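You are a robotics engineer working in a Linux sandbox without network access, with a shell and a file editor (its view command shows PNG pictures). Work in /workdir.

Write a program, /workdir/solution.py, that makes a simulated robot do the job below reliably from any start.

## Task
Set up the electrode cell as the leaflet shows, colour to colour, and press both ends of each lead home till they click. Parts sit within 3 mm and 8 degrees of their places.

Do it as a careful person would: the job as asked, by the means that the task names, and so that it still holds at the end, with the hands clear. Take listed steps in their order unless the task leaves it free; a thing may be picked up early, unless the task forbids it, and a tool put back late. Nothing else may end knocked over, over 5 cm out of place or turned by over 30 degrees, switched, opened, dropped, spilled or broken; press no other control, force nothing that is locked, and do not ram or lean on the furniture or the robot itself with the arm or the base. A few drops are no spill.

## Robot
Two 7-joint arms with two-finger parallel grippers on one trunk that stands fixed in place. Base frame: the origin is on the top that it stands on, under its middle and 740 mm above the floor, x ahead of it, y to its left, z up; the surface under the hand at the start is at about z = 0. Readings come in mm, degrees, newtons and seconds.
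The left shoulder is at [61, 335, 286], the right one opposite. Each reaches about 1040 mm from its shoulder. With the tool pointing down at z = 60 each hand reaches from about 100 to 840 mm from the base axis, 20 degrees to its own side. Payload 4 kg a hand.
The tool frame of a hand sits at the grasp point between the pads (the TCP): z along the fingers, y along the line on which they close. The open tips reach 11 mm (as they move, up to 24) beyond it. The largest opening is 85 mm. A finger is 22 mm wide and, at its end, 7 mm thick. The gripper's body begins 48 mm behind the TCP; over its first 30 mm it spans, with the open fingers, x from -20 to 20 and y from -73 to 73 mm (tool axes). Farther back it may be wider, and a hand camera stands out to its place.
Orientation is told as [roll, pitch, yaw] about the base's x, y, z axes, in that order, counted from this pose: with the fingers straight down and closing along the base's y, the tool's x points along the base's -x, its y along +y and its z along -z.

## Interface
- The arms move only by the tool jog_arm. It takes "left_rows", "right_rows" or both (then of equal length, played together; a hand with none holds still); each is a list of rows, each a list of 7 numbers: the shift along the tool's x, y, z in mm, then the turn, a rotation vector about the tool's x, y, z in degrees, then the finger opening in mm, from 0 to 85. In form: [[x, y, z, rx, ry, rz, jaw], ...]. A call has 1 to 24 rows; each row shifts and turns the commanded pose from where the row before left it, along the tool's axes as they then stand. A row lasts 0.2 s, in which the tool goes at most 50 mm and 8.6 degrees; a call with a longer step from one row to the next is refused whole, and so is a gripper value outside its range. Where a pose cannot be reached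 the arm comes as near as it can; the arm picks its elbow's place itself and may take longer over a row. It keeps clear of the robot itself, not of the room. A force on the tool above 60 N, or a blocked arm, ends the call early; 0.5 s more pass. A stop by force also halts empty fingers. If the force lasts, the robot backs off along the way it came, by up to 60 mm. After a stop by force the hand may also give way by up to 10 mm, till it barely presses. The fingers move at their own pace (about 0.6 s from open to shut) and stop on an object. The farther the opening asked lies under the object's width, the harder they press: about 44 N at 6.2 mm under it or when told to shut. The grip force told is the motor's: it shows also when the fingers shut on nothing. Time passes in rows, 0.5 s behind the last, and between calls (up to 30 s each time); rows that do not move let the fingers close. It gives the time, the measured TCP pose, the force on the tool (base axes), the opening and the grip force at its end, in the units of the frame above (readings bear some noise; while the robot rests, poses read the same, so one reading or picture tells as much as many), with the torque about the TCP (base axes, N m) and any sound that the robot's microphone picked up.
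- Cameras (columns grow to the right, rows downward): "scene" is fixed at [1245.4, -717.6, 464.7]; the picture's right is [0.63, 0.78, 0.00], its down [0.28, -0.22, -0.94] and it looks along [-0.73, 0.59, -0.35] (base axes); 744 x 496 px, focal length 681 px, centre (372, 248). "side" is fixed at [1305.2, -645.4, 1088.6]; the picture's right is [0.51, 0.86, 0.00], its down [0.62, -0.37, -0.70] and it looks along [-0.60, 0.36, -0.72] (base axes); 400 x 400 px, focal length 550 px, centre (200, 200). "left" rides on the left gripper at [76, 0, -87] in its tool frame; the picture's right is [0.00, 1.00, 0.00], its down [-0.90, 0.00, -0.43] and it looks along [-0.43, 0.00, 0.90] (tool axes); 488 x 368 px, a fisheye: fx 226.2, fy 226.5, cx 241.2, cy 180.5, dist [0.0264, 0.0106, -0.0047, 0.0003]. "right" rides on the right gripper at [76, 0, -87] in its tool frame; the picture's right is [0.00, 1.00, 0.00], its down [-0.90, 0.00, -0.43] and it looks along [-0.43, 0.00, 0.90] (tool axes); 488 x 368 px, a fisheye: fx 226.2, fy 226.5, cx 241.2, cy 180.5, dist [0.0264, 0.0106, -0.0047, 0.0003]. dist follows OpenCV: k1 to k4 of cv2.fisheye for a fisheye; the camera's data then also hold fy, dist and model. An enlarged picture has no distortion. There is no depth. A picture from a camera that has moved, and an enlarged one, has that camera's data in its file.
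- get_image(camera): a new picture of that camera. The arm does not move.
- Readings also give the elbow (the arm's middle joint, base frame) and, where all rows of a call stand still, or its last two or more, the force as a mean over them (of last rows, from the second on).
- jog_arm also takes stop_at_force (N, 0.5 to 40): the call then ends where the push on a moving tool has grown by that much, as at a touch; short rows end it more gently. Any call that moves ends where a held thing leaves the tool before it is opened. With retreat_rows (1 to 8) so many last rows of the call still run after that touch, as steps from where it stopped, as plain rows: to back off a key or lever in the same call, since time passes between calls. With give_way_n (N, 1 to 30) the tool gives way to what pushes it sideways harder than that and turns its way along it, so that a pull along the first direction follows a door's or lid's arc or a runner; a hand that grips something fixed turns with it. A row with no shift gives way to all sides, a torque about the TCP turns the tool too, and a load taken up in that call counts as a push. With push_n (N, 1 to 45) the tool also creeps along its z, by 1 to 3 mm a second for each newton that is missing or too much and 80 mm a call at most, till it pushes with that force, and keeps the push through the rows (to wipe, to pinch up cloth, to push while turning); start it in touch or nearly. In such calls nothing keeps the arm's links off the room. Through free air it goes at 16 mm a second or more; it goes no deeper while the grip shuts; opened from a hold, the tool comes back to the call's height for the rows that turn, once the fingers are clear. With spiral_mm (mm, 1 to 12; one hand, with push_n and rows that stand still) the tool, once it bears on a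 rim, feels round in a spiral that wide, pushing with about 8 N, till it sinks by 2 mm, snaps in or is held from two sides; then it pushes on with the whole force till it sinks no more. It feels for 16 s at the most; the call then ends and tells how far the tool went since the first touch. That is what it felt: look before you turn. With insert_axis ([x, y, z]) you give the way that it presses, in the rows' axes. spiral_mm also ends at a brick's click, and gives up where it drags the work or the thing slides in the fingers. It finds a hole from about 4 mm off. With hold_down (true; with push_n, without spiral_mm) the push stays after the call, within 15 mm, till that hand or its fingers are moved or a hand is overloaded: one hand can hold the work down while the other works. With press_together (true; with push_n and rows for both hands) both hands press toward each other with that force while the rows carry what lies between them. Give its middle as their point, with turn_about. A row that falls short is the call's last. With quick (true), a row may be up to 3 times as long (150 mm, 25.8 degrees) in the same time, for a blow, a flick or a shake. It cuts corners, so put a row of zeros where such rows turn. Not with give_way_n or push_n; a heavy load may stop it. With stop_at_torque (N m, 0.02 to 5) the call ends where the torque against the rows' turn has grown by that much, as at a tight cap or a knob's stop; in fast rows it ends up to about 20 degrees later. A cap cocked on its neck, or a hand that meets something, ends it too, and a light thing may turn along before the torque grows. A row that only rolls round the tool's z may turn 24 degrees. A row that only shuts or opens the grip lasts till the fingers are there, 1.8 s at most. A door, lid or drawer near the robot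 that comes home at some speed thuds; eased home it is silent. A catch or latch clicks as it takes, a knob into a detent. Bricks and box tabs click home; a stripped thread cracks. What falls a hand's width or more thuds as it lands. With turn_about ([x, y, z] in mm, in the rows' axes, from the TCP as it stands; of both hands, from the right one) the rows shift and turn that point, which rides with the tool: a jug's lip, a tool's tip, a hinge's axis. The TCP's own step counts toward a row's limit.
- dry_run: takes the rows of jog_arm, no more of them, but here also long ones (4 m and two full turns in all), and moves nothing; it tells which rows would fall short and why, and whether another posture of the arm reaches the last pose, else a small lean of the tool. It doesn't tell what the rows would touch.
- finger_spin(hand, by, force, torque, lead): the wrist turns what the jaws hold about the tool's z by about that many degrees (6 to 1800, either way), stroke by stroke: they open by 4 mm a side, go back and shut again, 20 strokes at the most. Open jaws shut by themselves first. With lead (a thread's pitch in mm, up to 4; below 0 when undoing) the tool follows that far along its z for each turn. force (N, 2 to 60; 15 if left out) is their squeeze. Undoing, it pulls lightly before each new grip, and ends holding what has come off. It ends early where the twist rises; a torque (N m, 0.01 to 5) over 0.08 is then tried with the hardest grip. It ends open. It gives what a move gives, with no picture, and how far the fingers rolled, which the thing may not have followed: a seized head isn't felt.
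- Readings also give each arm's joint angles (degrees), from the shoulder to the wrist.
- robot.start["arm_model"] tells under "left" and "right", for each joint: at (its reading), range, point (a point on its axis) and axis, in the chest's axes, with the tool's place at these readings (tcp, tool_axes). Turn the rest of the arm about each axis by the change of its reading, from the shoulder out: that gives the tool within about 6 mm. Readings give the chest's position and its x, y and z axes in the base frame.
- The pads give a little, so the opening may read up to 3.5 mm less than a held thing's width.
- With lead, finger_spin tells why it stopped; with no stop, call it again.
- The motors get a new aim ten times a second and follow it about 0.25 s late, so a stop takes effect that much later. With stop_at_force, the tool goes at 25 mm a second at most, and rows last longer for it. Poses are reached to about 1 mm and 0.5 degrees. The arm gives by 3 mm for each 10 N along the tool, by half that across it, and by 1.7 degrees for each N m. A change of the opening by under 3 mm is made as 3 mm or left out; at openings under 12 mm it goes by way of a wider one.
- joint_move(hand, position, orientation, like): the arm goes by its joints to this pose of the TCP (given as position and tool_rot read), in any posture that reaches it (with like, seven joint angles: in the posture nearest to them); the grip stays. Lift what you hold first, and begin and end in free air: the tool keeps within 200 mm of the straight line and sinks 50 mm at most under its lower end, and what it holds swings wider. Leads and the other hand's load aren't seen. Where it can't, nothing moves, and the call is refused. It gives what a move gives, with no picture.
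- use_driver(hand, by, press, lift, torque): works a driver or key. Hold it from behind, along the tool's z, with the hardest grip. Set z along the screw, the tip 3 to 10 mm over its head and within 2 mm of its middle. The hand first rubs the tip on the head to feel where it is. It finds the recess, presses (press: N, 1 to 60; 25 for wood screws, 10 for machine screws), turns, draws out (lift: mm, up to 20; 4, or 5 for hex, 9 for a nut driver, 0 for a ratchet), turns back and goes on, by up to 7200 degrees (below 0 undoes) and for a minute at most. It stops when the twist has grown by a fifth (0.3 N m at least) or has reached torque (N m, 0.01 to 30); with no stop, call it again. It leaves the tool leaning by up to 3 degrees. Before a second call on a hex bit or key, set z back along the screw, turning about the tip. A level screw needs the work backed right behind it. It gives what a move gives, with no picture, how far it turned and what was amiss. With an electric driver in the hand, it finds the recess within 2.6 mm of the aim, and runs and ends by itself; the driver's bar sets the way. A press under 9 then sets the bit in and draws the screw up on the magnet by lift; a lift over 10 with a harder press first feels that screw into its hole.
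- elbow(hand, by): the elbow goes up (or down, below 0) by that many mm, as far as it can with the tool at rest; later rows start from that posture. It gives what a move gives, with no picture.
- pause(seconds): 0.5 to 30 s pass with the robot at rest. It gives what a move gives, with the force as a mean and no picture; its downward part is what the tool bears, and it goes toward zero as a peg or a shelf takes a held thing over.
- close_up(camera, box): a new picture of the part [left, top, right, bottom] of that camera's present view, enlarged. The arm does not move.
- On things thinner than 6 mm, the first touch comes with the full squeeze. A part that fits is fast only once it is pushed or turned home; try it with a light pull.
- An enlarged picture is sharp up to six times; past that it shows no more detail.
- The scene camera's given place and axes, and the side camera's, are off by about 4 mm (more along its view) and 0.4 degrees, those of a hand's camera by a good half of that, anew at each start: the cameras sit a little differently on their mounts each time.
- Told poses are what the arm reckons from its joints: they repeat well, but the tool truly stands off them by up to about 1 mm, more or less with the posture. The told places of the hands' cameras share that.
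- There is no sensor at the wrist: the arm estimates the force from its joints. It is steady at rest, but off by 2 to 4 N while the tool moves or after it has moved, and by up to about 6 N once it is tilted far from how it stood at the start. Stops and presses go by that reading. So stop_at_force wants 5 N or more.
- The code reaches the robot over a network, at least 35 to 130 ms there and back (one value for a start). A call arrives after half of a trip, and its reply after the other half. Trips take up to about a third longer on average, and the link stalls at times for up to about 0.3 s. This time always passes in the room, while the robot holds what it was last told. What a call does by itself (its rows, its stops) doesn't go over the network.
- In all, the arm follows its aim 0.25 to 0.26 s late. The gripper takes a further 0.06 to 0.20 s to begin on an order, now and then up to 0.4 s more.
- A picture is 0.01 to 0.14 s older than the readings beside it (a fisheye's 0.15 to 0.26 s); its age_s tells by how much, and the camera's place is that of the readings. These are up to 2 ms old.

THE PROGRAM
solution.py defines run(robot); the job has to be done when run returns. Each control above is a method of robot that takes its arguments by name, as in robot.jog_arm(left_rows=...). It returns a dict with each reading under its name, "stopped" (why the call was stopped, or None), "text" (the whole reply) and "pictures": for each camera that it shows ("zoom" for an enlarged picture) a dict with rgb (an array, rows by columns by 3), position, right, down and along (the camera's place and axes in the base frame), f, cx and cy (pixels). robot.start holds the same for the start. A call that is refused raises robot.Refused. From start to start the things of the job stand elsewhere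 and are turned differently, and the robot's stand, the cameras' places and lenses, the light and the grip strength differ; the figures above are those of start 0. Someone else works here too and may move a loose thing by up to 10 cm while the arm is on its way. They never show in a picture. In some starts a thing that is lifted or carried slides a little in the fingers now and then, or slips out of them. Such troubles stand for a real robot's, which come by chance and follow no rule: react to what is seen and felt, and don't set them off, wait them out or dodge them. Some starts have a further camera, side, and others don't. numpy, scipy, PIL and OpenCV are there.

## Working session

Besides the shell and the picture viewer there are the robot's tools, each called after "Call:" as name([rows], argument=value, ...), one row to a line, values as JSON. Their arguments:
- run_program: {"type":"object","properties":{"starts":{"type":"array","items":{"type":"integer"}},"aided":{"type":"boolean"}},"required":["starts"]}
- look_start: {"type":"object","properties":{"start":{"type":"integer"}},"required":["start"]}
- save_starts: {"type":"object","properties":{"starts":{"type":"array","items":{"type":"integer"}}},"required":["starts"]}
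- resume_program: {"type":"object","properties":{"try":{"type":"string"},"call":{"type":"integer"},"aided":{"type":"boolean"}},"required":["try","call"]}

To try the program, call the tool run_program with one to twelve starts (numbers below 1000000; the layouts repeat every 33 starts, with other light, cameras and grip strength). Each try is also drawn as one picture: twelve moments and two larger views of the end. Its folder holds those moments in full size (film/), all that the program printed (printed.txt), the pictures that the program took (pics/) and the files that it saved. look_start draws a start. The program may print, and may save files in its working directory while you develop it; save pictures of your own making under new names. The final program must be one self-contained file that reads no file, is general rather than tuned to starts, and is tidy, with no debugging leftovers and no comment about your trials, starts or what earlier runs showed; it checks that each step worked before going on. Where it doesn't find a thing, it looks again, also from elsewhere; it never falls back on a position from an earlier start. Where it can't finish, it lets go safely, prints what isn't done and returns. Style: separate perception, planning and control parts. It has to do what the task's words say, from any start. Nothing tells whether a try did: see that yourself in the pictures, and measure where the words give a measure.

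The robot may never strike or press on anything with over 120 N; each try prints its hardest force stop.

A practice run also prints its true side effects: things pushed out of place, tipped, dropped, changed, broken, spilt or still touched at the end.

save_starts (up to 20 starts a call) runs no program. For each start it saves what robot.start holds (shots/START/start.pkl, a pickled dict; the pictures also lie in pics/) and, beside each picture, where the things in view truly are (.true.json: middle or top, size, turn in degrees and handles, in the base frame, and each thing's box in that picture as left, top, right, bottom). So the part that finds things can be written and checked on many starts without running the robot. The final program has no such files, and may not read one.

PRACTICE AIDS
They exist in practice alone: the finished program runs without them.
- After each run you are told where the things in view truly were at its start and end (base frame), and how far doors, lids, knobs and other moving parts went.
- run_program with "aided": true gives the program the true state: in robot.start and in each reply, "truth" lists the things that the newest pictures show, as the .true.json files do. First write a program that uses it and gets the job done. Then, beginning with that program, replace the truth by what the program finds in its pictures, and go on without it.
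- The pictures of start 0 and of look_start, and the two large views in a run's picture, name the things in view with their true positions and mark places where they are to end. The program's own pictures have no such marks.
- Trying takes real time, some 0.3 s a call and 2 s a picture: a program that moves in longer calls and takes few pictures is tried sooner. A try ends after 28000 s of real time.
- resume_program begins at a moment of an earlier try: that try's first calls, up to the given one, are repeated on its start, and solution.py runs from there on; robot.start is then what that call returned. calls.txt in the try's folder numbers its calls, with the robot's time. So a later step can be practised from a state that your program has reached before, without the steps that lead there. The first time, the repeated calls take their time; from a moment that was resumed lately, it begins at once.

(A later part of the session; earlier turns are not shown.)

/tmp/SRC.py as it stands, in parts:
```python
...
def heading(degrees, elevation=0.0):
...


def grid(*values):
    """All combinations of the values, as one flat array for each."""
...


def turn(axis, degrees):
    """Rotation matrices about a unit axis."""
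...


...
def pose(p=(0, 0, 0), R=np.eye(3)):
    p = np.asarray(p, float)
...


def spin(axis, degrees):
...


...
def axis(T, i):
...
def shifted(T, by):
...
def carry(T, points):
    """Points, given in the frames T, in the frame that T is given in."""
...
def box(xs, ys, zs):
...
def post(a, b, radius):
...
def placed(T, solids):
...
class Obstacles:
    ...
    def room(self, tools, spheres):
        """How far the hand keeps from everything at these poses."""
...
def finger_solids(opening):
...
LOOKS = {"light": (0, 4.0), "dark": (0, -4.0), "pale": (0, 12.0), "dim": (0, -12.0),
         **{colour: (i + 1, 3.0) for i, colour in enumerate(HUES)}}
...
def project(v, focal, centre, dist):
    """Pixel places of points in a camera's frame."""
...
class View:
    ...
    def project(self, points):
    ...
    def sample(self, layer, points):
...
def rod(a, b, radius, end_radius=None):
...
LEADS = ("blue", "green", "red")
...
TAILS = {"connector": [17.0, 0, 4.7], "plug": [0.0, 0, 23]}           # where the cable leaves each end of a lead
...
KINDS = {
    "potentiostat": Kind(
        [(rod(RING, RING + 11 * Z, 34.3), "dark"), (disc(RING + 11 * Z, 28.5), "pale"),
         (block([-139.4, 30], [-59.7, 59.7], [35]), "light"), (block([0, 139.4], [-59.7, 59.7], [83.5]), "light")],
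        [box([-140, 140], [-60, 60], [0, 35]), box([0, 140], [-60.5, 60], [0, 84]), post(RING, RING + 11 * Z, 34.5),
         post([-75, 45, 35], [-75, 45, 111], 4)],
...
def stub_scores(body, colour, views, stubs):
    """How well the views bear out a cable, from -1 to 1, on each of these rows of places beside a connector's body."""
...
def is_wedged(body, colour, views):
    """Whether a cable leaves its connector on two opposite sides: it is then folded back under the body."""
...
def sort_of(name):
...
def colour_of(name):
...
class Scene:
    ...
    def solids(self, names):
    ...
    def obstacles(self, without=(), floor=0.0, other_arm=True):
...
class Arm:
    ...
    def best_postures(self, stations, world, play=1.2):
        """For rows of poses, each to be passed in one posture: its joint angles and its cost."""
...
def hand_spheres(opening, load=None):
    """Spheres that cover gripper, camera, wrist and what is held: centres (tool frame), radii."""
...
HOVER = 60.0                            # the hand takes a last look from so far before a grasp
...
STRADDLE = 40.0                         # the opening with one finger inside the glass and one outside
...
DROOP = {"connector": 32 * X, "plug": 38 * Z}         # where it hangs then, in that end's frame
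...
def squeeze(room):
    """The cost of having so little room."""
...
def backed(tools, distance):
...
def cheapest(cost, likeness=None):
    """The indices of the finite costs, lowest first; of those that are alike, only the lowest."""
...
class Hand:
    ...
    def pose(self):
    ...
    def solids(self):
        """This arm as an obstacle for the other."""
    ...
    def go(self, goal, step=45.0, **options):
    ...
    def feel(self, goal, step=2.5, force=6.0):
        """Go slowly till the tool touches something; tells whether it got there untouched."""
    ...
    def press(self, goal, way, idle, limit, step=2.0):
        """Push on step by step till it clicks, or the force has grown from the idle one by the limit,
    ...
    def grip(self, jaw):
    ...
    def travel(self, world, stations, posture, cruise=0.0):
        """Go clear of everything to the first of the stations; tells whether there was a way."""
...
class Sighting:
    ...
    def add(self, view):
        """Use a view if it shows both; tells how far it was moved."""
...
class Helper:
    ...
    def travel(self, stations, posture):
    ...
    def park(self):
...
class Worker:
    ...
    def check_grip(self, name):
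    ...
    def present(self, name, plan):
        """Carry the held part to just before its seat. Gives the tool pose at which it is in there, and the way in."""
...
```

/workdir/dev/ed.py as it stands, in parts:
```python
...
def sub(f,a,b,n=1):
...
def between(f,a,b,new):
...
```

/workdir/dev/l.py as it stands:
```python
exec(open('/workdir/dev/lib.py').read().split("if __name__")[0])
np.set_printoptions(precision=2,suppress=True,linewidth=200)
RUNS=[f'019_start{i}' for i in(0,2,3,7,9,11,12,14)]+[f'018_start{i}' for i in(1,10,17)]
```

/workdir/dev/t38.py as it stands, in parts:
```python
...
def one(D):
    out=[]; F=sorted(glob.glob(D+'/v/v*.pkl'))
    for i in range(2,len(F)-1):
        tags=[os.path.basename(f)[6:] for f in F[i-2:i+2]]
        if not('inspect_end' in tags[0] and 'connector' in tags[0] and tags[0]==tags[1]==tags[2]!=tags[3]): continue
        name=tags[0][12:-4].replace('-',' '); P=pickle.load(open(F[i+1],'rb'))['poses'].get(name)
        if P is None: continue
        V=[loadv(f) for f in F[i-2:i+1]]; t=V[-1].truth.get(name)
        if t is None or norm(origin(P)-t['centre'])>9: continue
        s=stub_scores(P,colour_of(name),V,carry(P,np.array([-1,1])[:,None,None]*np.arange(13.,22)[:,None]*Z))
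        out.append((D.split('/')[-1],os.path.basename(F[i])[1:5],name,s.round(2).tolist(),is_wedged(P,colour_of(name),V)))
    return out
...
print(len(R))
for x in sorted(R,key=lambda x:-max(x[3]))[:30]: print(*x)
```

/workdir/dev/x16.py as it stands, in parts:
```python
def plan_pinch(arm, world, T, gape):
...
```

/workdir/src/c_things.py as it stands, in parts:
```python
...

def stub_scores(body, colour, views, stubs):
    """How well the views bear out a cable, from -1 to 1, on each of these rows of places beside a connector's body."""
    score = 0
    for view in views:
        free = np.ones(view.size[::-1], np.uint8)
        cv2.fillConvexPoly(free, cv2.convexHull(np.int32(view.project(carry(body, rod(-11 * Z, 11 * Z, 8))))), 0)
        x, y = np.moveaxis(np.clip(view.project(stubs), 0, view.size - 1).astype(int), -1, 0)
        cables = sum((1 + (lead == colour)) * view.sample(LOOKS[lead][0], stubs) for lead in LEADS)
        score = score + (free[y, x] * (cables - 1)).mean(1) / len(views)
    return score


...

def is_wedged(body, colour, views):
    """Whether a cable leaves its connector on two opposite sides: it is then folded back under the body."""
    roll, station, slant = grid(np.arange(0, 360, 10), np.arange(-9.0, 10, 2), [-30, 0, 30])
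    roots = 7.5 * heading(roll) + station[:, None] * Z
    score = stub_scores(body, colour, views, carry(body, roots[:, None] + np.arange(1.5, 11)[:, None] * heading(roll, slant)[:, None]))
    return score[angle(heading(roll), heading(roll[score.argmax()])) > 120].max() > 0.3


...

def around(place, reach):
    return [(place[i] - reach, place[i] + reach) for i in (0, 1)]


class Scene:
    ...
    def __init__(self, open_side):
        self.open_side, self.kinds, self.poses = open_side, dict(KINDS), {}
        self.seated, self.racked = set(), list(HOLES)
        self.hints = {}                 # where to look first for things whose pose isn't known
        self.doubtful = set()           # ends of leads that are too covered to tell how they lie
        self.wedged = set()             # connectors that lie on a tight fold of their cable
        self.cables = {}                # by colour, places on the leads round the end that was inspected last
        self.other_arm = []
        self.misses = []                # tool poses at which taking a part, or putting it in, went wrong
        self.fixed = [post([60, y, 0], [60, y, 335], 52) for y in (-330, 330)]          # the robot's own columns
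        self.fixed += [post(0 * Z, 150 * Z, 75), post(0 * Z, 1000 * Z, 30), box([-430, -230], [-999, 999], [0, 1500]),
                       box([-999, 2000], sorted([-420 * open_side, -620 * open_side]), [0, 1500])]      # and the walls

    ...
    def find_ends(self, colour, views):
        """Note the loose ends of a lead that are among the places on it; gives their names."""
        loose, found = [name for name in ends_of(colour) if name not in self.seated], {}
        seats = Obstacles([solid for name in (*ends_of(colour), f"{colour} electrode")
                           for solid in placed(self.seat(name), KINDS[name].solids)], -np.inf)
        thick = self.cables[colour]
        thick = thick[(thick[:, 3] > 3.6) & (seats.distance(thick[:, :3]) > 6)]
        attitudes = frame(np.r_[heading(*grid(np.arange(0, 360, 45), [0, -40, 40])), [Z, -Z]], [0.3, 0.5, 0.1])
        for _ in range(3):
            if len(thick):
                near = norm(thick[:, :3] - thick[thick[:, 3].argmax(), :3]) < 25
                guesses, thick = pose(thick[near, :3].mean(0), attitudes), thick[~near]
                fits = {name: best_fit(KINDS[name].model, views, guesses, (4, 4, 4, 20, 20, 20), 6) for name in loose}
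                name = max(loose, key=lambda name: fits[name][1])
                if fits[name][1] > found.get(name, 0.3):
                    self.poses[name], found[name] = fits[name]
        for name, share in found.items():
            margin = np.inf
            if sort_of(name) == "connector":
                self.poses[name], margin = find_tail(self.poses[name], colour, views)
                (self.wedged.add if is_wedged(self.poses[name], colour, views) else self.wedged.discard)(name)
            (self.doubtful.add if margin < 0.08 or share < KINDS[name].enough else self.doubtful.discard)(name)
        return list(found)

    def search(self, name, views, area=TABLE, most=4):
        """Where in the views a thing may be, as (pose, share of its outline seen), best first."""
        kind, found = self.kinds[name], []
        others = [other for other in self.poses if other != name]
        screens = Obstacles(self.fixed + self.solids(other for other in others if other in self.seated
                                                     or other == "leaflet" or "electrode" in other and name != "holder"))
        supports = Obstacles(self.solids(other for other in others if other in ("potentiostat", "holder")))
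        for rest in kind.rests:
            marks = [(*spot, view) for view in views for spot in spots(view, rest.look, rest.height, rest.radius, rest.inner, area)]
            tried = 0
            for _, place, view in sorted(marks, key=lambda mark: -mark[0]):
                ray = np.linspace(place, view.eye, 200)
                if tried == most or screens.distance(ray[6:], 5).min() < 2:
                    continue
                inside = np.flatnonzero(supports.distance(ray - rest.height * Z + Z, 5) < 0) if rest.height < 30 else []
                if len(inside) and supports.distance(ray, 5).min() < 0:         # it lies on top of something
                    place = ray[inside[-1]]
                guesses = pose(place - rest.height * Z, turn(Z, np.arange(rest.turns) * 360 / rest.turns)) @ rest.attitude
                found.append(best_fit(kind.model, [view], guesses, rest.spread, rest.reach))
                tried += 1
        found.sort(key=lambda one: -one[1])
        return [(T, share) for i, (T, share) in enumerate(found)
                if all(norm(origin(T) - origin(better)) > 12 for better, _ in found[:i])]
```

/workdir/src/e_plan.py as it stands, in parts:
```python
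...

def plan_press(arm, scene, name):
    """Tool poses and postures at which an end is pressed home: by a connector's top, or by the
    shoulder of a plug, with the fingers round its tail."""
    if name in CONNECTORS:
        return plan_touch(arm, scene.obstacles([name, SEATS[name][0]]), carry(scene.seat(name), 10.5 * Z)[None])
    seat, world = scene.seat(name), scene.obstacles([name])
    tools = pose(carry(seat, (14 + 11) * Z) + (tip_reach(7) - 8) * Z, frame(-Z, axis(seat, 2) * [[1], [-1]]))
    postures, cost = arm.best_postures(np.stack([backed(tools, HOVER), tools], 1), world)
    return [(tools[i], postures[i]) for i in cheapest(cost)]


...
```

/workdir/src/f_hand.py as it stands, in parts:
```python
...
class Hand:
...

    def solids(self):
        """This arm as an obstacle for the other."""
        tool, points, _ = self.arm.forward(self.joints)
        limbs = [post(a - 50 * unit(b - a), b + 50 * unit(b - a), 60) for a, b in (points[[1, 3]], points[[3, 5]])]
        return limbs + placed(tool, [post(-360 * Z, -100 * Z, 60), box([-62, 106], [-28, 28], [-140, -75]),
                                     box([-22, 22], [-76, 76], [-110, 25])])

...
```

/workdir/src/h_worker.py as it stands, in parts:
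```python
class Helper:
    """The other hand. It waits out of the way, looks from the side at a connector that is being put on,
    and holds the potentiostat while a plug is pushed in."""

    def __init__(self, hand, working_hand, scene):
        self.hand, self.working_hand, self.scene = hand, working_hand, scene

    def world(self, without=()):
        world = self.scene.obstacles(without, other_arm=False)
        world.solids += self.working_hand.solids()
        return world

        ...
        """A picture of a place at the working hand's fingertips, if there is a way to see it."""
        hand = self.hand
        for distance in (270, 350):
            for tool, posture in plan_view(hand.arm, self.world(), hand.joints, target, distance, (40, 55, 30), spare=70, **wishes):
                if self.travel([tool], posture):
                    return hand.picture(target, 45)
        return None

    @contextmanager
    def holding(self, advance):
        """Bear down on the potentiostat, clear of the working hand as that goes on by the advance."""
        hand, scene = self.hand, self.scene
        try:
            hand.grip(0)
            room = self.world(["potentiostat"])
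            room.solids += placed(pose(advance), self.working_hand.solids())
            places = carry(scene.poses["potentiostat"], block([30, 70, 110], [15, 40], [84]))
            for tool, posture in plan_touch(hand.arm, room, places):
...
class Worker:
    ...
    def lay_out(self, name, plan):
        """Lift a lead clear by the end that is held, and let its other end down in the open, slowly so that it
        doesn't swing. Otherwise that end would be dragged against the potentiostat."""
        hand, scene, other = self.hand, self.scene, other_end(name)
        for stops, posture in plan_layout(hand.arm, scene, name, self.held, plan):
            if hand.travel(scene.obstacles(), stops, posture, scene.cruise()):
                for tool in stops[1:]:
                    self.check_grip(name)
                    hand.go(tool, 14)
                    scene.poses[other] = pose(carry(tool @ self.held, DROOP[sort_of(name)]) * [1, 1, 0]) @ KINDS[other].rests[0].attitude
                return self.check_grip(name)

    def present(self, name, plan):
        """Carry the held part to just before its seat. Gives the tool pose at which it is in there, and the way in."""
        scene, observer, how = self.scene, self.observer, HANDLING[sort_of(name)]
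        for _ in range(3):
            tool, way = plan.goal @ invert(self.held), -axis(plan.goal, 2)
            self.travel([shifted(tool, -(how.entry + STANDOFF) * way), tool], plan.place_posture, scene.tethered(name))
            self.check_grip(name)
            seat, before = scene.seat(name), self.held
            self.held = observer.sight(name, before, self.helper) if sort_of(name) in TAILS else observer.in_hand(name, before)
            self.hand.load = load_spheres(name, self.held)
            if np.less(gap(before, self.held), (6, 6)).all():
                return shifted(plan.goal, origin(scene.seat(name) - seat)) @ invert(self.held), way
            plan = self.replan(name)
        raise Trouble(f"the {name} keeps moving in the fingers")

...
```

View /tmp/v.png

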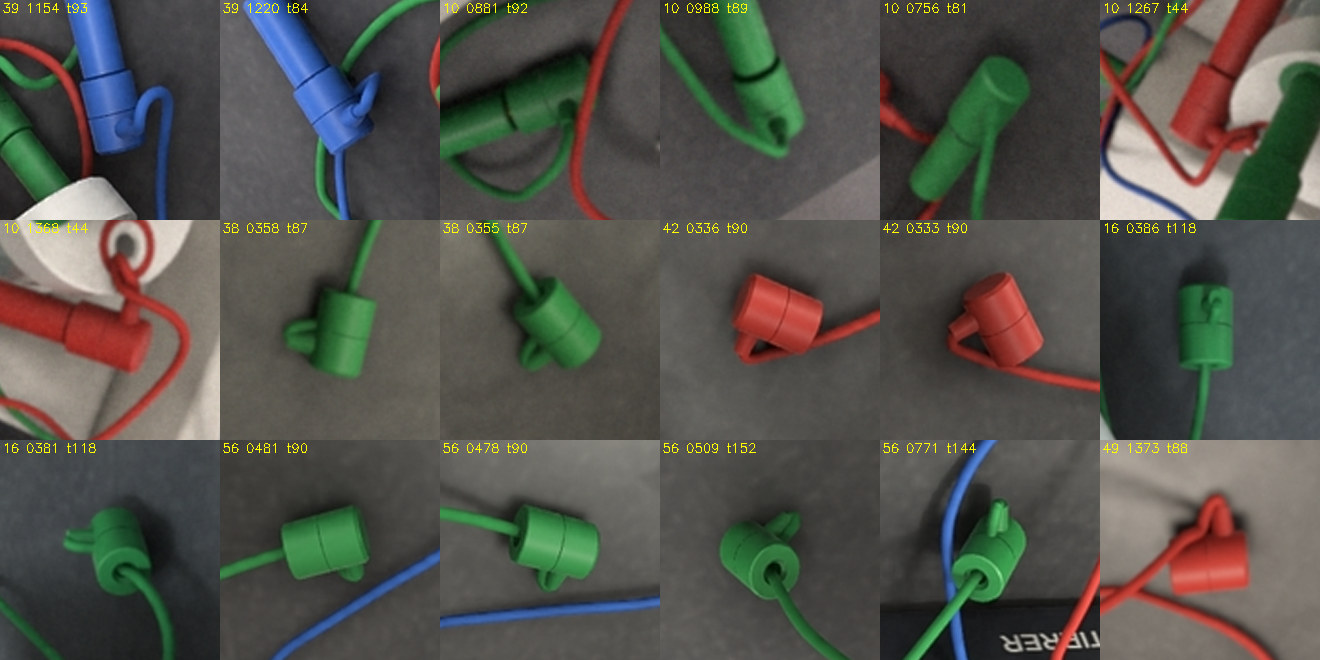

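```bash
cd /workdir; python3 - <<'E'
s=open('dev/t38.py').read()
a=s.index("        s=stub_scores"); b=s.index("        out.append")
s=s[:a]+'''        if t['centre'][2]>30 or '042_start10' in D or '042_start39' in D: continue
        flip,roll,slant=grid([0,180],np.arange(0,360,45),[90,78,66,54])
        stubs=carry(P@spin(X,flip),-8*Z-np.arange(4.,14)[:,None]*heading(roll,slant)[:,None])
        sc=stub_scores(P,colour_of(name),V,stubs)
        num=den=0
        for view in V:
            free = np.ones(view.size[::-1], np.uint8)
            cv2.fillConvexPoly(free, cv2.convexHull(np.int32(view.project(carry(P, rod(-11 * Z, 11 * Z, 8))))), 0)
            x, y = np.moveaxis(np.clip(view.project(stubs), 0, view.size - 1).astype(int), -1, 0)
            num=num+(free[y,x]*(1-view.sample(LOOKS[colour_of(name)][0],stubs))).sum(1); den=den+free[y,x].sum(1)
        s2=(den-3*num)/(den+4)
        s=np.array([s2[flip==0].max(),s2[flip==180].max(),sc[flip==0].max(),sc[flip==180].max()],float)
'''+s[b:].replace("-max(x[3])","-max(x[3][:2])")
open('dev/t38.py','w').write(s)
E
python3 dev/t38.py
```

```text
262
047_start38 0358 green connector [0.87, -1.58, 0.9, -0.5] False
048_start59 0389 blue connector [0.87, -1.61, 0.87, -0.59] False
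048_start59 0361 blue connector [0.86, -1.53, 0.8, -0.43] False
048_start56 0481 green connector [0.85, -1.65, 0.83, -0.63] False
042_start16 0417 green connector [0.84, -1.63, 0.79, -0.6] False
048_start56 0409 green connector [0.83, -1.5, 0.78, -0.4] False
048_start56 0803 green connector [0.82, -1.66, 0.75, -0.67] False
048_start84 0492 red connector [-1.33, 0.81, -0.27, 0.57] True
048_start84 0271 red connector [0.72, -1.59, 0.55, -0.55] False
048_start56 0663 green connector [0.0, 0.69, 0.0, 0.3] True
042_start16 0386 green connector [-1.07, 0.66, -0.17, 0.51] False
048_start56 0509 green connector [0.6, 0.0, 0.2, 0.0] False
048_start56 0744 green connector [0.6, 0.0, 0.25, 0.0] False
048_start56 0771 green connector [0.6, 0.0, 0.29, 0.0] False
048_start61 0647 blue connector [0.6, 0.0, 0.23, 0.0] False
048_start56 0690 green connector [0.59, 0.0, 0.25, 0.0] False
048_start61 0348 blue connector [0.59, 0.0, 0.22, 0.0] False
048_start61 0760 blue connector [0.58, 0.0, 0.27, 0.0] False
048_start61 0609 blue connector [0.56, 0.0, 0.22, 0.0] False
048_start84 0338 red connector [0.53, -1.49, 0.48, -0.4] False
048_start61 0413 blue connector [0.5, 0.33, 0.15, 0.07] False
048_start61 0572 blue connector [0.5, 0.0, 0.19, 0.0] False
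048_start58 0503 red connector [0.49, -1.67, 0.5, -0.67] True
048_start49 1346 red connector [0.48, -0.77, 0.39, -0.18] False
042_start42 0363 red connector [0.47, -1.56, 0.32, -0.47] False
048_start56 0536 green connector [0.47, 0.0, 0.13, 0.0] False
042_start42 0336 red connector [0.43, -1.67, 0.45, -0.67] False
048_start61 0685 blue connector [0.43, 0.37, 0.1, 0.09] False
048_start49 1373 red connector [0.42, -1.64, 0.38, -0.63] False
048_start84 0320 blue connector [0.42, -1.6, 0.51, -0.53] False
```

```bash
cd /workdir; R=32 python3 dev/cr.py 6 048_84:red:492,489,271,268,338 048_56:green:663,536 048_61:blue:647,348,345,760,413 048_58:red:503,500 048_49:red:1346 048_84:blue:320,317 042_16:green:417
```

```text
(no output)
```

View /tmp/v.png

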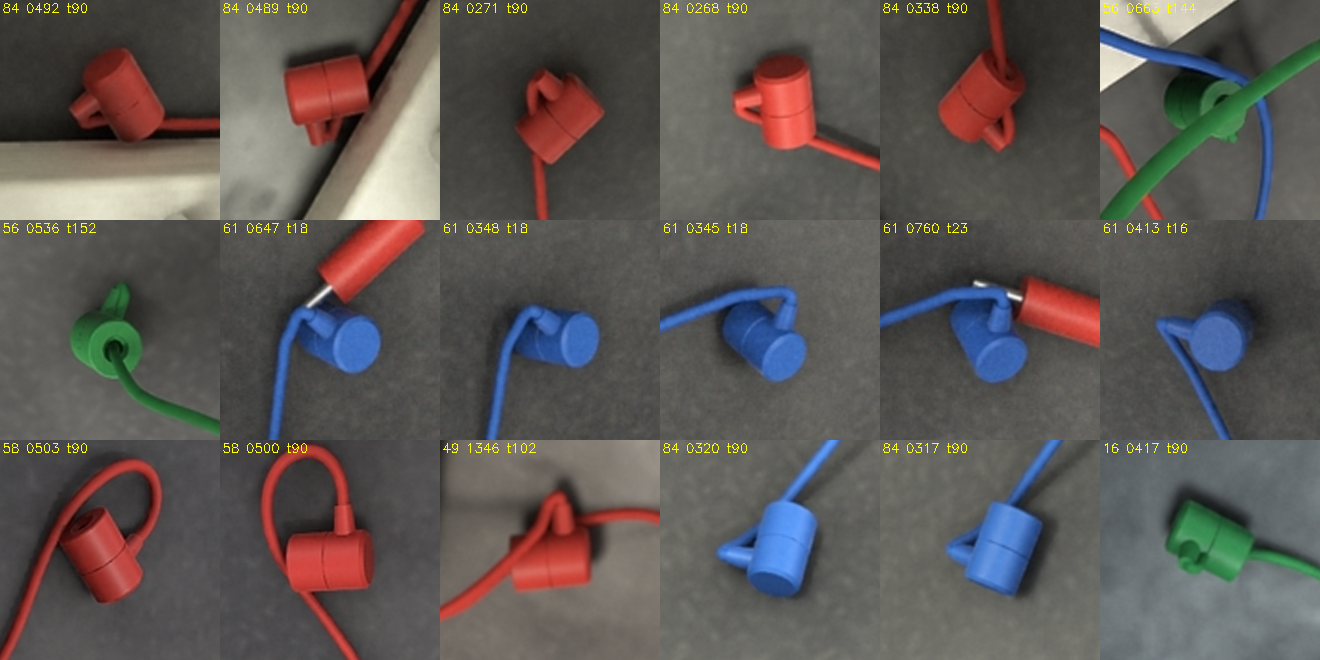

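```bash
cd /workdir; cat > /tmp/e6.py <<'E'
exec(open('/workdir/dev/ed.py').read())
between('c','def stub_scores(','def is_wedged(','''def beside(body, view, places):
    """Which of these places a view shows clear of a connector's body."""
    free = np.ones(view.size[::-1], np.uint8)
    cv2.fillConvexPoly(free, cv2.convexHull(np.int32(view.project(carry(body, rod(-11 * Z, 11 * Z, 8))))), 0)
    x, y = np.moveaxis(np.clip(view.project(places), 0, view.size - 1).astype(int), -1, 0)
    return free[y, x]


def stub_scores(body, colour, views, stubs):
    """How well the views bear out a cable, from -1 to 1, on each of these rows of places beside a connector's body."""
    cables = [sum((1 + (lead == colour)) * view.sample(LOOKS[lead][0], stubs) for lead in LEADS) for view in views]
    return (np.array([beside(body, view, stubs) for view in views]) * (np.array(cables) - 1)).mean((0, 2))


def threaded_end(body, colour, views):
    """A kinked cable may run out through its connector's bore. If so: by how much to flip the body for that to be its lower end."""
    flip, roll, slant = grid([0, 180], np.arange(0, 360, 45), [90, 78, 66, 54])
    stubs = carry(body @ spin(X, flip), -8 * Z - np.arange(4.0, 14)[:, None] * heading(roll, slant)[:, None])
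    shown = np.array([beside(body, view, stubs) for view in views]) * (stubs[..., 2] > 0)
    bare = 1 - np.array([view.sample(LOOKS[colour][0], stubs) for view in views])
    score = (shown * (1 - 3 * bare)).sum((0, 2)) / (shown.sum((0, 2)) + 4)
    return [flip[score.argmax()]] if score.max() > 0.55 else []


def find_tail(body, colour, views, flips):
    """Turn a connector's body so that its tail is where the views show one. Also tells how much
    better that is than a tail at the other end."""
    flip, roll = grid(flips, np.arange(0, 360, 6))
    poses = body @ spin(X, flip) @ spin(Z, roll)
    along, around = grid(np.arange(-9.0, 2), np.arange(0, 360, 45))
    score = stub_scores(body, colour, views, carry(poses, TAILS["connector"] + along[:, None] * X + 1.2 * heading(around)[:, [2, 0, 1]]))
    best = score.argmax()
    return poses[best], score[best] - 1.3 * score[flip != flip[best]].max(initial=0)


''')
between('c','''            if sort_of(name) == "connector":
                self.poses[name], margin''','        return list(found)','''            if sort_of(name) == "connector":
                flips = threaded_end(self.poses[name], colour, views)
                self.poses[name], margin = find_tail(self.poses[name], colour, views, flips or [0, 180])
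                mark(self.threaded, name, flips)
                mark(self.wedged, name, colour not in self.lifted and is_wedged(self.poses[name], colour, views))
            mark(self.doubtful, name, margin < 0.08 or share < KINDS[name].enough)
''')
sub('c','''def around(place, reach):''','''def mark(names, name, belongs):
    (names.add if belongs else names.discard)(name)


def around(place, reach):''')
sub('c','''        self.cables = {} ''','''        self.threaded = set()           # connectors whose cable runs out through the bore
        self.lifted = set()             # colours of the leads that have hung free, and so can't be wedged
        self.cables = {} ''')
sub('c','key=lambda mark: -mark[0]','key=lambda one: -one[0]')
sub('e','''def plan_press(''','''def plan_pinch(arm, world, connector):
    """Tool poses and postures to pinch the cable that hangs out of a connector's bore."""
    bearing, tilt, flip = grid(np.arange(0, 360, 15), [90, 70], [0, 180])
    tools = backed(connector @ pose(-36 * Z, turn(Z, bearing) @ turn(Y, tilt) @ turn(Z, flip)), 8)
    postures, cost = arm.best_postures(np.stack([backed(tools, HOVER), tools], 1), world)
    cost += squeeze(np.min([world.room(backed(tools, d), hand_spheres(STRADDLE)) for d in (0, HOVER)], 0))
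    return [(tools[i], postures[i]) for i in cheapest(cost)[:6]]


def plan_press(''')
sub('f','''        return limbs + placed(tool, [post(-360 * Z, -100 * Z, 60), box([-62, 106], [-28, 28], [-140, -75]),
                                     box([-22, 22], [-76, 76], [-110, 25])])''','''        fingers = [box([-22, 22], [-76, 76], [-110, -20]), *finger_solids(self.opening)] if closely else [
            box([-22, 22], [-76, 76], [-110, 25])]
        return limbs + placed(tool, [post(-360 * Z, -100 * Z, 60), box([-62, 106], [-28, 28], [-140, -75]), *fingers])''')
sub('f','    def solids(self):','    def solids(self, closely=False):')
sub('h','''    def world(self, without=()):
        world = self.scene.obstacles(without, other_arm=False)
        world.solids += self.working_hand.solids()
''','''    def world(self, without=(), closely=False):
        world = self.scene.obstacles(without, other_arm=False)
        world.solids += self.working_hand.solids(closely)
''')
sub('h','''    @contextmanager
    def holding(''','''    def unthread(self, connector):
        """Pinch the cable below the connector that the working hand holds up, and tug it out of the bore."""
        hand, way = self.hand, -axis(connector, 2)
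        hand.grip(STRADDLE)
        for tool, posture in plan_pinch(hand.arm, self.world(closely=True), connector):
            if self.travel([backed(tool, HOVER), tool], posture):
                if hand.feel(tool, 5):
                    hand.grip(0)
                    hand.press(shifted(tool, 7.5 * way), way, hand.force, 6, 1)
                    hand.grip(STRADDLE)
                hand.go(backed(tool, HOVER), 15)
                break
        self.park()

    @contextmanager
    def holding(''')
sub('h','''looks from the side at a connector that is being put on,
    and holds''','''looks from the side at a connector that is being put on,
    frees a kinked cable, and holds''')
between('h','''                for tool in stops[1:]:''','''    def present(''','''                for stop, tool in enumerate(stops[1:]):
                    self.check_grip(name)
                    if stop == 2 and name in scene.threaded:
                        self.helper.unthread(hand.pose @ self.held)
                    hand.go(tool, 14)
                    scene.poses[other] = pose(carry(tool @ self.held, DROOP[sort_of(name)]) * [1, 1, 0]) @ KINDS[other].rests[0].attitude
                    scene.lifted.add(colour_of(name))
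                return self.check_grip(name)

''')
E
python3 /tmp/e6.py; cat dev/ed.py; cat src/b_view.py
```

```text
import glob
def _p(f): return glob.glob(f'/workdir/src/{f}_*.py')[0] if len(f)==1 else '/workdir/'+f
def sub(f,a,b,n=1):
    f=_p(f); s=open(f).read(); assert s.count(a)>=1,(f,a); assert n==0 or s.count(a)==n,(f,a,s.count(a)); open(f,'w').write(s.replace(a,b))
def between(f,a,b,new):
    f=_p(f); s=open(f).read(); i=s.index(a); j=s.index(b,i+1) if b else len(s); open(f,'w').write(s[:i]+new+s[j:])


# ======================================================================================
# Perception
# ======================================================================================

HUES = {"red": 2, "green": 133, "blue": -139, "yellow": 50}
# What the inside of an outline is like against its outside: a view's layer, and a gain.
LOOKS = {"light": (0, 4.0), "dark": (0, -4.0), "pale": (0, 12.0), "dim": (0, -12.0),
         **{colour: (i + 1, 3.0) for i, colour in enumerate(HUES)}}


def optics(picture):
    """Focal lengths, centre and fisheye distortion of the camera that took a picture."""
    return (np.array([picture["f"], picture.get("fy", picture["f"])]), np.array([picture["cx"], picture["cy"]]),
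            picture["dist"] if picture.get("model") == "fisheye" else None)


def camera_pose(picture):
    return pose(picture["position"], frame(picture["along"], picture["right"]))


def project(v, focal, centre, dist):
    """Pixel places of points in a camera's frame."""
    if dist is None:
        return centre + focal * v[..., :2] / np.maximum(v[..., 2:], 1e-3)
    r = np.maximum(np.hypot(v[..., :1], v[..., 1:2]), 1e-9)
    t = np.arctan2(r, v[..., 2:])
    return centre + focal * v[..., :2] / r * t * np.polyval([*dist[::-1], 1], t * t)


def colour_cast(rgb):
    """The colour of grey, which most of the room is."""
    pixels = rgb[::3, ::3].reshape(-1, 3).astype(np.float32)
    pixels = pixels[(pixels.min(1) > 30) & (pixels.max(1) < 245)]
    return np.median(pixels / pixels.mean(1, keepdims=True), 0)


class View:
    """A picture with its camera, split into layers: brightness, and how much of each colour."""

    def __init__(self, picture, correction, cast):
        self.camera = correction @ camera_pose(picture)
        self.eye = origin(self.camera)
        self.focal, self.centre, self.dist = optics(picture)
        self.size = np.array(picture["rgb"].shape[1::-1])
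        self.screen = []                                  # solids that are known to hide things from it
        r, g, b = cv2.split(cv2.GaussianBlur(picture["rgb"].astype(np.float32) / np.float32(cast), (0, 0), 0.7))
        bright = np.maximum(np.maximum(r, g), b) + 10
        u, v = (r - (g + b) / 2) / bright, (g - b) * 0.866 / bright
        layers = [(r + g + b) / 3]
        for hue in HUES.values():
            c, s, _ = np.float32(heading(hue))
            layers.append(np.clip((u * c + v * s - 1.3 * abs(v * c - u * s) - 0.08) / 0.3, 0, 1))
        self.layers = np.array(layers)

    def move(self, by):
        self.camera, self.eye = shifted(self.camera, by), self.eye + by

    def project(self, points):
        return project((points - self.eye) @ self.camera[:3, :3], self.focal, self.centre, self.dist) - 0.5

    def shows(self, points, margin=2):
        pixels = self.project(points)
        inside = ((pixels > margin) & (pixels < self.size - 1 - margin)).all(-1)
        return inside & ~Obstacles(self.screen, -np.inf).hides(points, self.eye) if self.screen else inside

    def sample(self, layer, points):
        pixels = self.project(points)
        places = np.broadcast_arrays(layer, pixels[..., 1], pixels[..., 0])
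        return ndimage.map_coordinates(self.layers, places, order=1, mode="nearest")


# ---- Models: lists of convex parts, each given by its corners and its looks ----

def disc(centre, radius, normal=Z):
    R = frame(normal, [0.3, 0.5, 0.1])
    return centre + radius * heading(np.arange(0, 360, 10 if radius > 10 else 20)) @ R.T


def rod(a, b, radius, end_radius=None):
    a, b = np.array(a, float), np.array(b, float)
    return np.r_[disc(a, radius, b - a), disc(b, end_radius or radius, b - a)]


def block(xs, ys, zs):
    return np.stack(grid(xs, ys, zs), -1)


def outline(model, eye, count):
    """About so many points on a model's outlines: places, outward directions and looks."""
    R = frame(model[0][0].mean(0) - eye, [0.3, 0.5, 0.1])
    loops = []
    for corners, _ in model:
        v = (corners - eye) @ R
        flat = v[:, :2] / v[:, 2:]
        order = cv2.convexHull(np.float32(flat * 1000), returnPoints=False).ravel()
        order = np.r_[order, order[0]]
        loops.append((corners[order], flat[order], np.r_[0, np.cumsum(norm(np.diff(flat[order], axis=0)))]))
    step = sum(length[-1] for _, _, length in loops) / count
    places, tangents, parts = [], [], []
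    for i, (corners, _, length) in enumerate(loops):
        s = np.arange(step / 2, length[-1], step)
        k = np.searchsorted(length, s) - 1
        side = corners[k + 1] - corners[k]
        places.append(corners[k] + side * ((s - length[k]) / (length[k + 1] - length[k]))[:, None])
        tangents.append(side)
        parts.append(np.full(len(s), i))
    places, tangents, parts = map(np.concatenate, (places, tangents, parts))
    looks = np.array([LOOKS[name] for _, name in model])[parts]
    v = (places - eye) @ R
    keep = np.ones(len(places), bool)
    for i, (_, flat, _) in enumerate(loops):              # parts that look alike merge
        alike = np.flatnonzero((looks == LOOKS[model[i][1]]).all(1) & (parts != i))
        side, off = unit(np.diff(flat, axis=0)), (v[alike, :2] / v[alike, 2:])[:, None] - flat[:-1]
        keep[alike] &= (side[:, 0] * off[..., 1] - side[:, 1] * off[..., 0] < -0.002).any(1)
    return places[keep], unit(np.cross(tangents, places - eye))[keep], looks[keep]


def find_edges(view, places, outward, looks, reach):
    """How far outward of each place its edge lies in the picture, and how clear it is (0 to 1)."""
    pixel = norm(places - view.eye) / view.focal[0]
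    step = np.maximum(reach / 6, 0.9 * pixel)
    s = np.arange(-8, 9) * step[:, None]
    values = view.sample(looks[:, :1], places[:, None] + s[..., None] * outward[:, None])
    inner, outer = values[:, :-2], values[:, 2:]
    drop = (inner - outer) * looks[:, 1:]
    contrast = np.tanh(drop / np.where(looks[:, :1] == 0, (inner + outer) / 2 + 15, 1))[:, 1:-1]
    before, at, after = drop[:, :-2], drop[:, 1:-1], drop[:, 2:]
    contrast = np.where((at >= before) & (at > after), np.maximum(contrast, 0), 0)
    best = (np.arange(len(places)), (contrast * np.exp(-(np.arange(-6, 7) / 6) ** 2)).argmax(1))
    fine = (after - before)[best] / np.maximum(2 * (2 * at - before - after)[best], 1e-6)
    return s[:, 2:-2][best] + np.clip(fine, -0.5, 0.5) * step, contrast[best], pixel


def fit(model, views, guess, spread, reaches, axes=np.eye(3), count=160):
    """Move a model from a guess onto its edges in the views. Gives the pose and the share of the
    outline that the views bear out.

    The spread tells how far off the guess may be, along and about the axes. The edges are sought
    within each of the reaches in turn.
    """
    spread = np.array(spread) * np.r_[1, 1, 1, np.radians([1, 1, 1])]
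    T, moved, share = guess, np.zeros(6), 0.0
    for reach in reaches:
        rows = []
        for view in views:
            places, outward, looks = outline(model, carry(invert(T), view.eye), count)
            places, outward = carry(T, places), outward @ T[:3, :3].T
            seen = view.shows(places)
            places, outward = places[seen], outward[seen]
            rows.append(np.column_stack([outward @ axes, np.cross(places - origin(T), outward) @ axes,
                                         *find_edges(view, places, outward, looks[seen], reach)]))
        rows = np.concatenate(rows)
        J, (off, clear, pixel) = rows[:, :6] * spread, rows[:, 6:].T
        width, change = np.maximum(reach / 3, pixel), np.zeros(6)
        for _ in range(4):
            weight = clear / (1 + ((off - J @ change) / width) ** 2) ** 2 / (3 * width) ** 2
            change = np.linalg.solve(J.T * weight @ J + np.eye(6), J.T * weight @ off - moved)
        moved += change
        shift, twist = (change * spread).reshape(2, 3) @ axes.T
        T = pose(origin(T) + shift, turn(unit(twist), np.degrees(norm(twist))) @ T[:3, :3])
        share = (clear * np.exp(-((off - J @ change) / (1.5 * width)) ** 2)).sum() / max(len(rows), 0.6 * count)
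    return T, share


def best_fit(model, views, guesses, spread, reach, axes=np.eye(3)):
    """The best fit from several guesses, whose outlines may be up to the reach off."""
    pixel = min(norm(origin(guesses[0]) - view.eye) / view.focal[0] for view in views)
    reaches = np.geomspace(reach, max(2 * pixel, 1.2), 8)
    if len(guesses) > 3:
        shares = [fit(model, views, T, spread, reaches[:3], axes, 80)[1] for T in guesses]
        guesses = [guesses[i] for i in np.argsort(shares)[::-1][:max(3, len(guesses) // 6)]]
    return max((fit(model, views, T, spread, reaches, axes) for T in guesses), key=lambda found: found[1])


def calibrate(series, height):
    """From where a hand's camera is told to be to where it is, in the tool frame.

    Each series holds tool poses that differ only in their roll, and where one mark of known height
    was seen from each. Through a camera that is put right, the mark stays in its place.
    """
    count = 6 + 3 * len(series)
    rows = [np.c_[np.diag([0.4] * 3 + [230.0] * 3), np.zeros((6, count - 5))]]
    for i, sightings in enumerate(series):
        mark = np.eye(count)[6 + 3 * i:9 + 3 * i]
        rows.append(1.4 * np.r_[mark[2], height])
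        for tool, seen in sightings:
            R, ray = tool[:3, :3], seen - origin(tool @ CAMERA)
            change = np.c_[R, np.cross(R.T, ray).T, np.zeros((3, count - 6))]
            rows.append((7 * np.eye(3) - 6 * np.outer(unit(ray), unit(ray))) @ np.c_[change - mark, -seen])
    rows = np.vstack(rows)
    shift, twist = np.linalg.lstsq(rows[:, :-1], rows[:, -1], rcond=None)[0][:6].reshape(2, 3)
    return pose(origin(CAMERA) + shift, turn(unit(twist), np.degrees(norm(twist)))) @ pose(-origin(CAMERA))


def spots(view, look, height, radius, inner, area):
    """Places at this height that look like a disc or a ring, as (strength, place)."""
    cell = max(1.5, (radius - inner) / 6)
    xs, ys = (np.arange(low, high, cell) for low, high in area)
    places = np.stack(np.broadcast_arrays(xs[:, None], ys, height), -1)
    layer, gain = LOOKS[look]
    x, y = np.moveaxis(np.float32(view.project(places)), -1, 0)
    values = cv2.remap(view.layers[layer], x, y, cv2.INTER_LINEAR, borderMode=cv2.BORDER_REPLICATE)
    count = int((1.4 * radius + 6) / cell)
    r = np.hypot(*np.ogrid[-count:count + 1, -count:count + 1]) * cell
    inside = (r < radius) & (r >= inner)
    if layer > 0:
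        kernel = np.exp(-(r / radius) ** 2)
        kernel /= kernel.sum()
    else:
        around = ~inside & (r < count * cell) & (r > inner / 1.4)
        kernel = inside / inside.sum() - around / around.sum()
        values = np.log(values + 15) * np.float32(np.sign(gain))
        if inner:
            values = np.tanh(abs(gain) * ndimage.white_tophat(values, int(2.5 * (radius - inner) / cell)))
    strength = cv2.filter2D(values, -1, np.float32(kernel))
    strength *= (x > 0) & (y > 0) & (x < view.size[0]) & (y < view.size[1])
    peaks = (strength == ndimage.maximum_filter(strength, 2 * int((radius + 8) / cell) + 1)) & (strength > 0.1)
    return list(zip(strength[peaks], places[peaks]))


def colour_depth(view, colour):
    """How many pixels each one lies inside a colour; below zero outside it. A cable across it doesn't count."""
    mask = np.uint8(view.layers[LOOKS[colour][0]] > 0.4)
    crossed = cv2.dilate(np.uint8(np.delete(view.layers, [0, LOOKS[colour][0]], 0).max(0) > 0.4), np.ones((5, 5), np.uint8))
    mask |= crossed & cv2.morphologyEx(mask, cv2.MORPH_CLOSE, cv2.getStructuringElement(cv2.MORPH_ELLIPSE, (21, 21)))
    return cv2.distanceTransform(mask, cv2.DIST_L2, 5) - cv2.distanceTransform(1 - mask, cv2.DIST_L2, 5)


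def depth_at(views, depths, places):
    """How far places lie inside a colour in each of the views."""
    return np.array([ndimage.map_coordinates(depth.T, np.moveaxis(view.project(places), -1, 0), order=1)
                     * norm(places - view.eye) / view.focal[0] for view, depth in zip(views, depths)])


def hidden(views, places):
    return ~np.array([view.shows(places) for view in views])


def coloured_places(colour, views):
    """Places along the middle of whatever has this colour, cables included: rows of x, y, z and radius.
    Every view has to show the colour at such a place, unless it is hidden from it."""
    depths, places, radii = [colour_depth(view, colour) for view in views], [], []
    for view, depth in zip(views, depths):
        row, column = np.argwhere((depth > 1) & (depth > ndimage.maximum_filter(depth, 3) - 0.6))[::2].T
        rays = np.c_[(np.c_[column, row] + 0.5 - view.centre) / view.focal, np.ones(len(row))] @ view.camera[:3, :3].T
        lines = view.eye + rays[:, None] * ((np.arange(1, 165, 1.5) - view.eye[2]) / rays[:, 2:])[..., None]
        sizes = np.maximum(depth_at(views, depths, lines), 0)
        best = np.sqrt(np.minimum(sizes, depth[row, column, None] / 1.5)).sum(0).argmax(1)
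        places.append(lines[np.arange(len(best)), best])
        radii.append(sizes[:, np.arange(len(best)), best])
    places, radii = np.concatenate(places), np.concatenate(radii, 1)
    shown = radii > 0.3
    rows = np.c_[places, np.where(shown, radii, np.inf).min(0)][(shown | hidden(views, places)).all(0) & (shown.sum(0) > 1)]
    rows = rows[np.argsort(-rows[:, 3])]
    rows = rows[np.unique(rows[:, :3] // 3, axis=0, return_index=True)[1]]
    return rows[(norm(rows[:, None, :3] - rows[:, :3]) < 8).sum(1) > 2]


class Cord(NamedTuple):
    """A stretch of cable from an end on."""
    places: np.ndarray
    directions: np.ndarray
    lengths: np.ndarray                 # from that end
    errors: np.ndarray                  # about how far each place may be off


def trace_cable(colour, views, solid, starts, directions, step=4.0):
    """Follow a cable from the likeliest of the starts, on the smooth line that the views bear out best."""
    depths = [colour_depth(view, colour) for view in views]
    bends = np.r_[[Z], heading(*grid(np.arange(0, 360, 45), [83, 73, 58]))]
    paths, costs = starts[:, None], np.zeros(len(starts))
    for _ in range(40):
        ways = bends @ frame(directions, [0.3, 0.5, 0.1]).swapaxes(1, 2)
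        places = paths[:, -1:] + step * ways
        misfit = np.clip(1.3 - depth_at(views, depths, places), 0, np.where(hidden(views, paths[:, -1]), 0.8, 3)[..., None])
        costs = (costs[:, None] + misfit.sum(0) + (angle(bends, Z) / 17) ** 2 / 2 + places[..., 2] / 400
                 + np.maximum(1.5 - solid.distance(places, 5), 0)).ravel()
        order = np.argsort(costs)[:2000]
        states = np.c_[places.reshape(-1, 3)[order] / 1.2, ways.reshape(-1, 3)[order] * 4]
        order = order[np.sort(np.unique(np.round(states), axis=0, return_index=True)[1])[:250]]
        paths = np.concatenate([paths[order // len(bends)], places.reshape(-1, 1, 3)[order]], 1)
        directions, costs = ways.reshape(-1, 3)[order], costs[order]
    path = paths[0]
    directions = unit(np.gradient(ndimage.uniform_filter1d(path, 3, axis=0, mode="nearest"), axis=0))
    across = unit(np.cross(directions, [path - view.eye for view in views]))
    across *= (depth_at(views, depths, path) > 0)[..., None]
    known = np.linalg.eigvalsh(np.einsum("vpi,vpj->pij", across, across))[:, 1]
    return Cord(path, directions, step * np.arange(len(path)), 0.7 / np.sqrt(np.maximum(known, 1e-6)))
```

```bash
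cd /workdir; ls runs/048_start53/v | awk '{n=substr($1,2,4)+0; if(n>=70&&n<=130) printf "%s ",substr($1,2,22)}'; echo;  ls runs/042_start40/v | awk '{n=substr($1,2,4)+0; if(n>=70) printf "%s ",substr($1,2,14)}' | cut -c1-900; R=60 python3 dev/cr.py 6 048_53:glass-cell:77,80,83,86,89,92,98,104,107 042_40:glass-cell:551,560
```

```text
0077_inspect-potentios 0080_inspect-potentios 0083_check-glass.pkl 0086_attempt-glass.pkl 0089_inspect-glass.pkl 0092_inspect-glass.pkl 0095_inspect-glass.pkl 0098_survey-.pkl 0101_survey-.pkl 0104_survey-.pkl 0107_survey-.pkl 0110_inspect-glass.pkl 0113_inspect-glass.pkl 0116_inspect-glass.pkl 0119_inspect-glass.pkl 0122_inspect-glass.pkl 0125_inspect-glass.pkl 0128_inspect-glass.pkl 
0077_inspect-p 0080_inspect-p 0083_check-gla 0086_attempt-g 0089_inspect-g 0092_inspect-g 0095_inspect-g 0098_inspect-g 0101_survey-.p 0104_survey-.p 0107_survey-.p 0110_survey-.p 0113_inspect-g 0116_inspect-g 0119_inspect-g 0122_inspect-g 0125_inspect-g 0128_inspect-g 0131_inspect-g 0134_survey-.p 0137_survey-.p 0140_survey-.p 0143_survey-.p 0146_inspect-g 0149_inspect-g 0152_inspect-g 0155_inspect-g 0158_inspect-g 0161_inspect-g 0164_inspect-g 0167_inspect-g 0170_inspect-g 0173_inspect-p 0176_inspect-p 0179_check-gla 0182_survey-.p 0185_survey-.p 0188_survey-.p 0191_survey-.p 0194_inspect-g 0197_inspect-g 0200_inspect-g 0203_inspect-g 0206_inspect-g 0209_inspect-g 0212_inspect-g 0215_survey-.p 0218_survey-.p 0221_survey-.p 0224_survey-.p 0227_inspect-g 0230_inspect-g 0233_inspect-g 0236_inspect-g 0239_inspect-g 0242_inspect-g 0245_inspect-g 0248_inspect-p 0251_inspect-p 0254_check-gla 
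```

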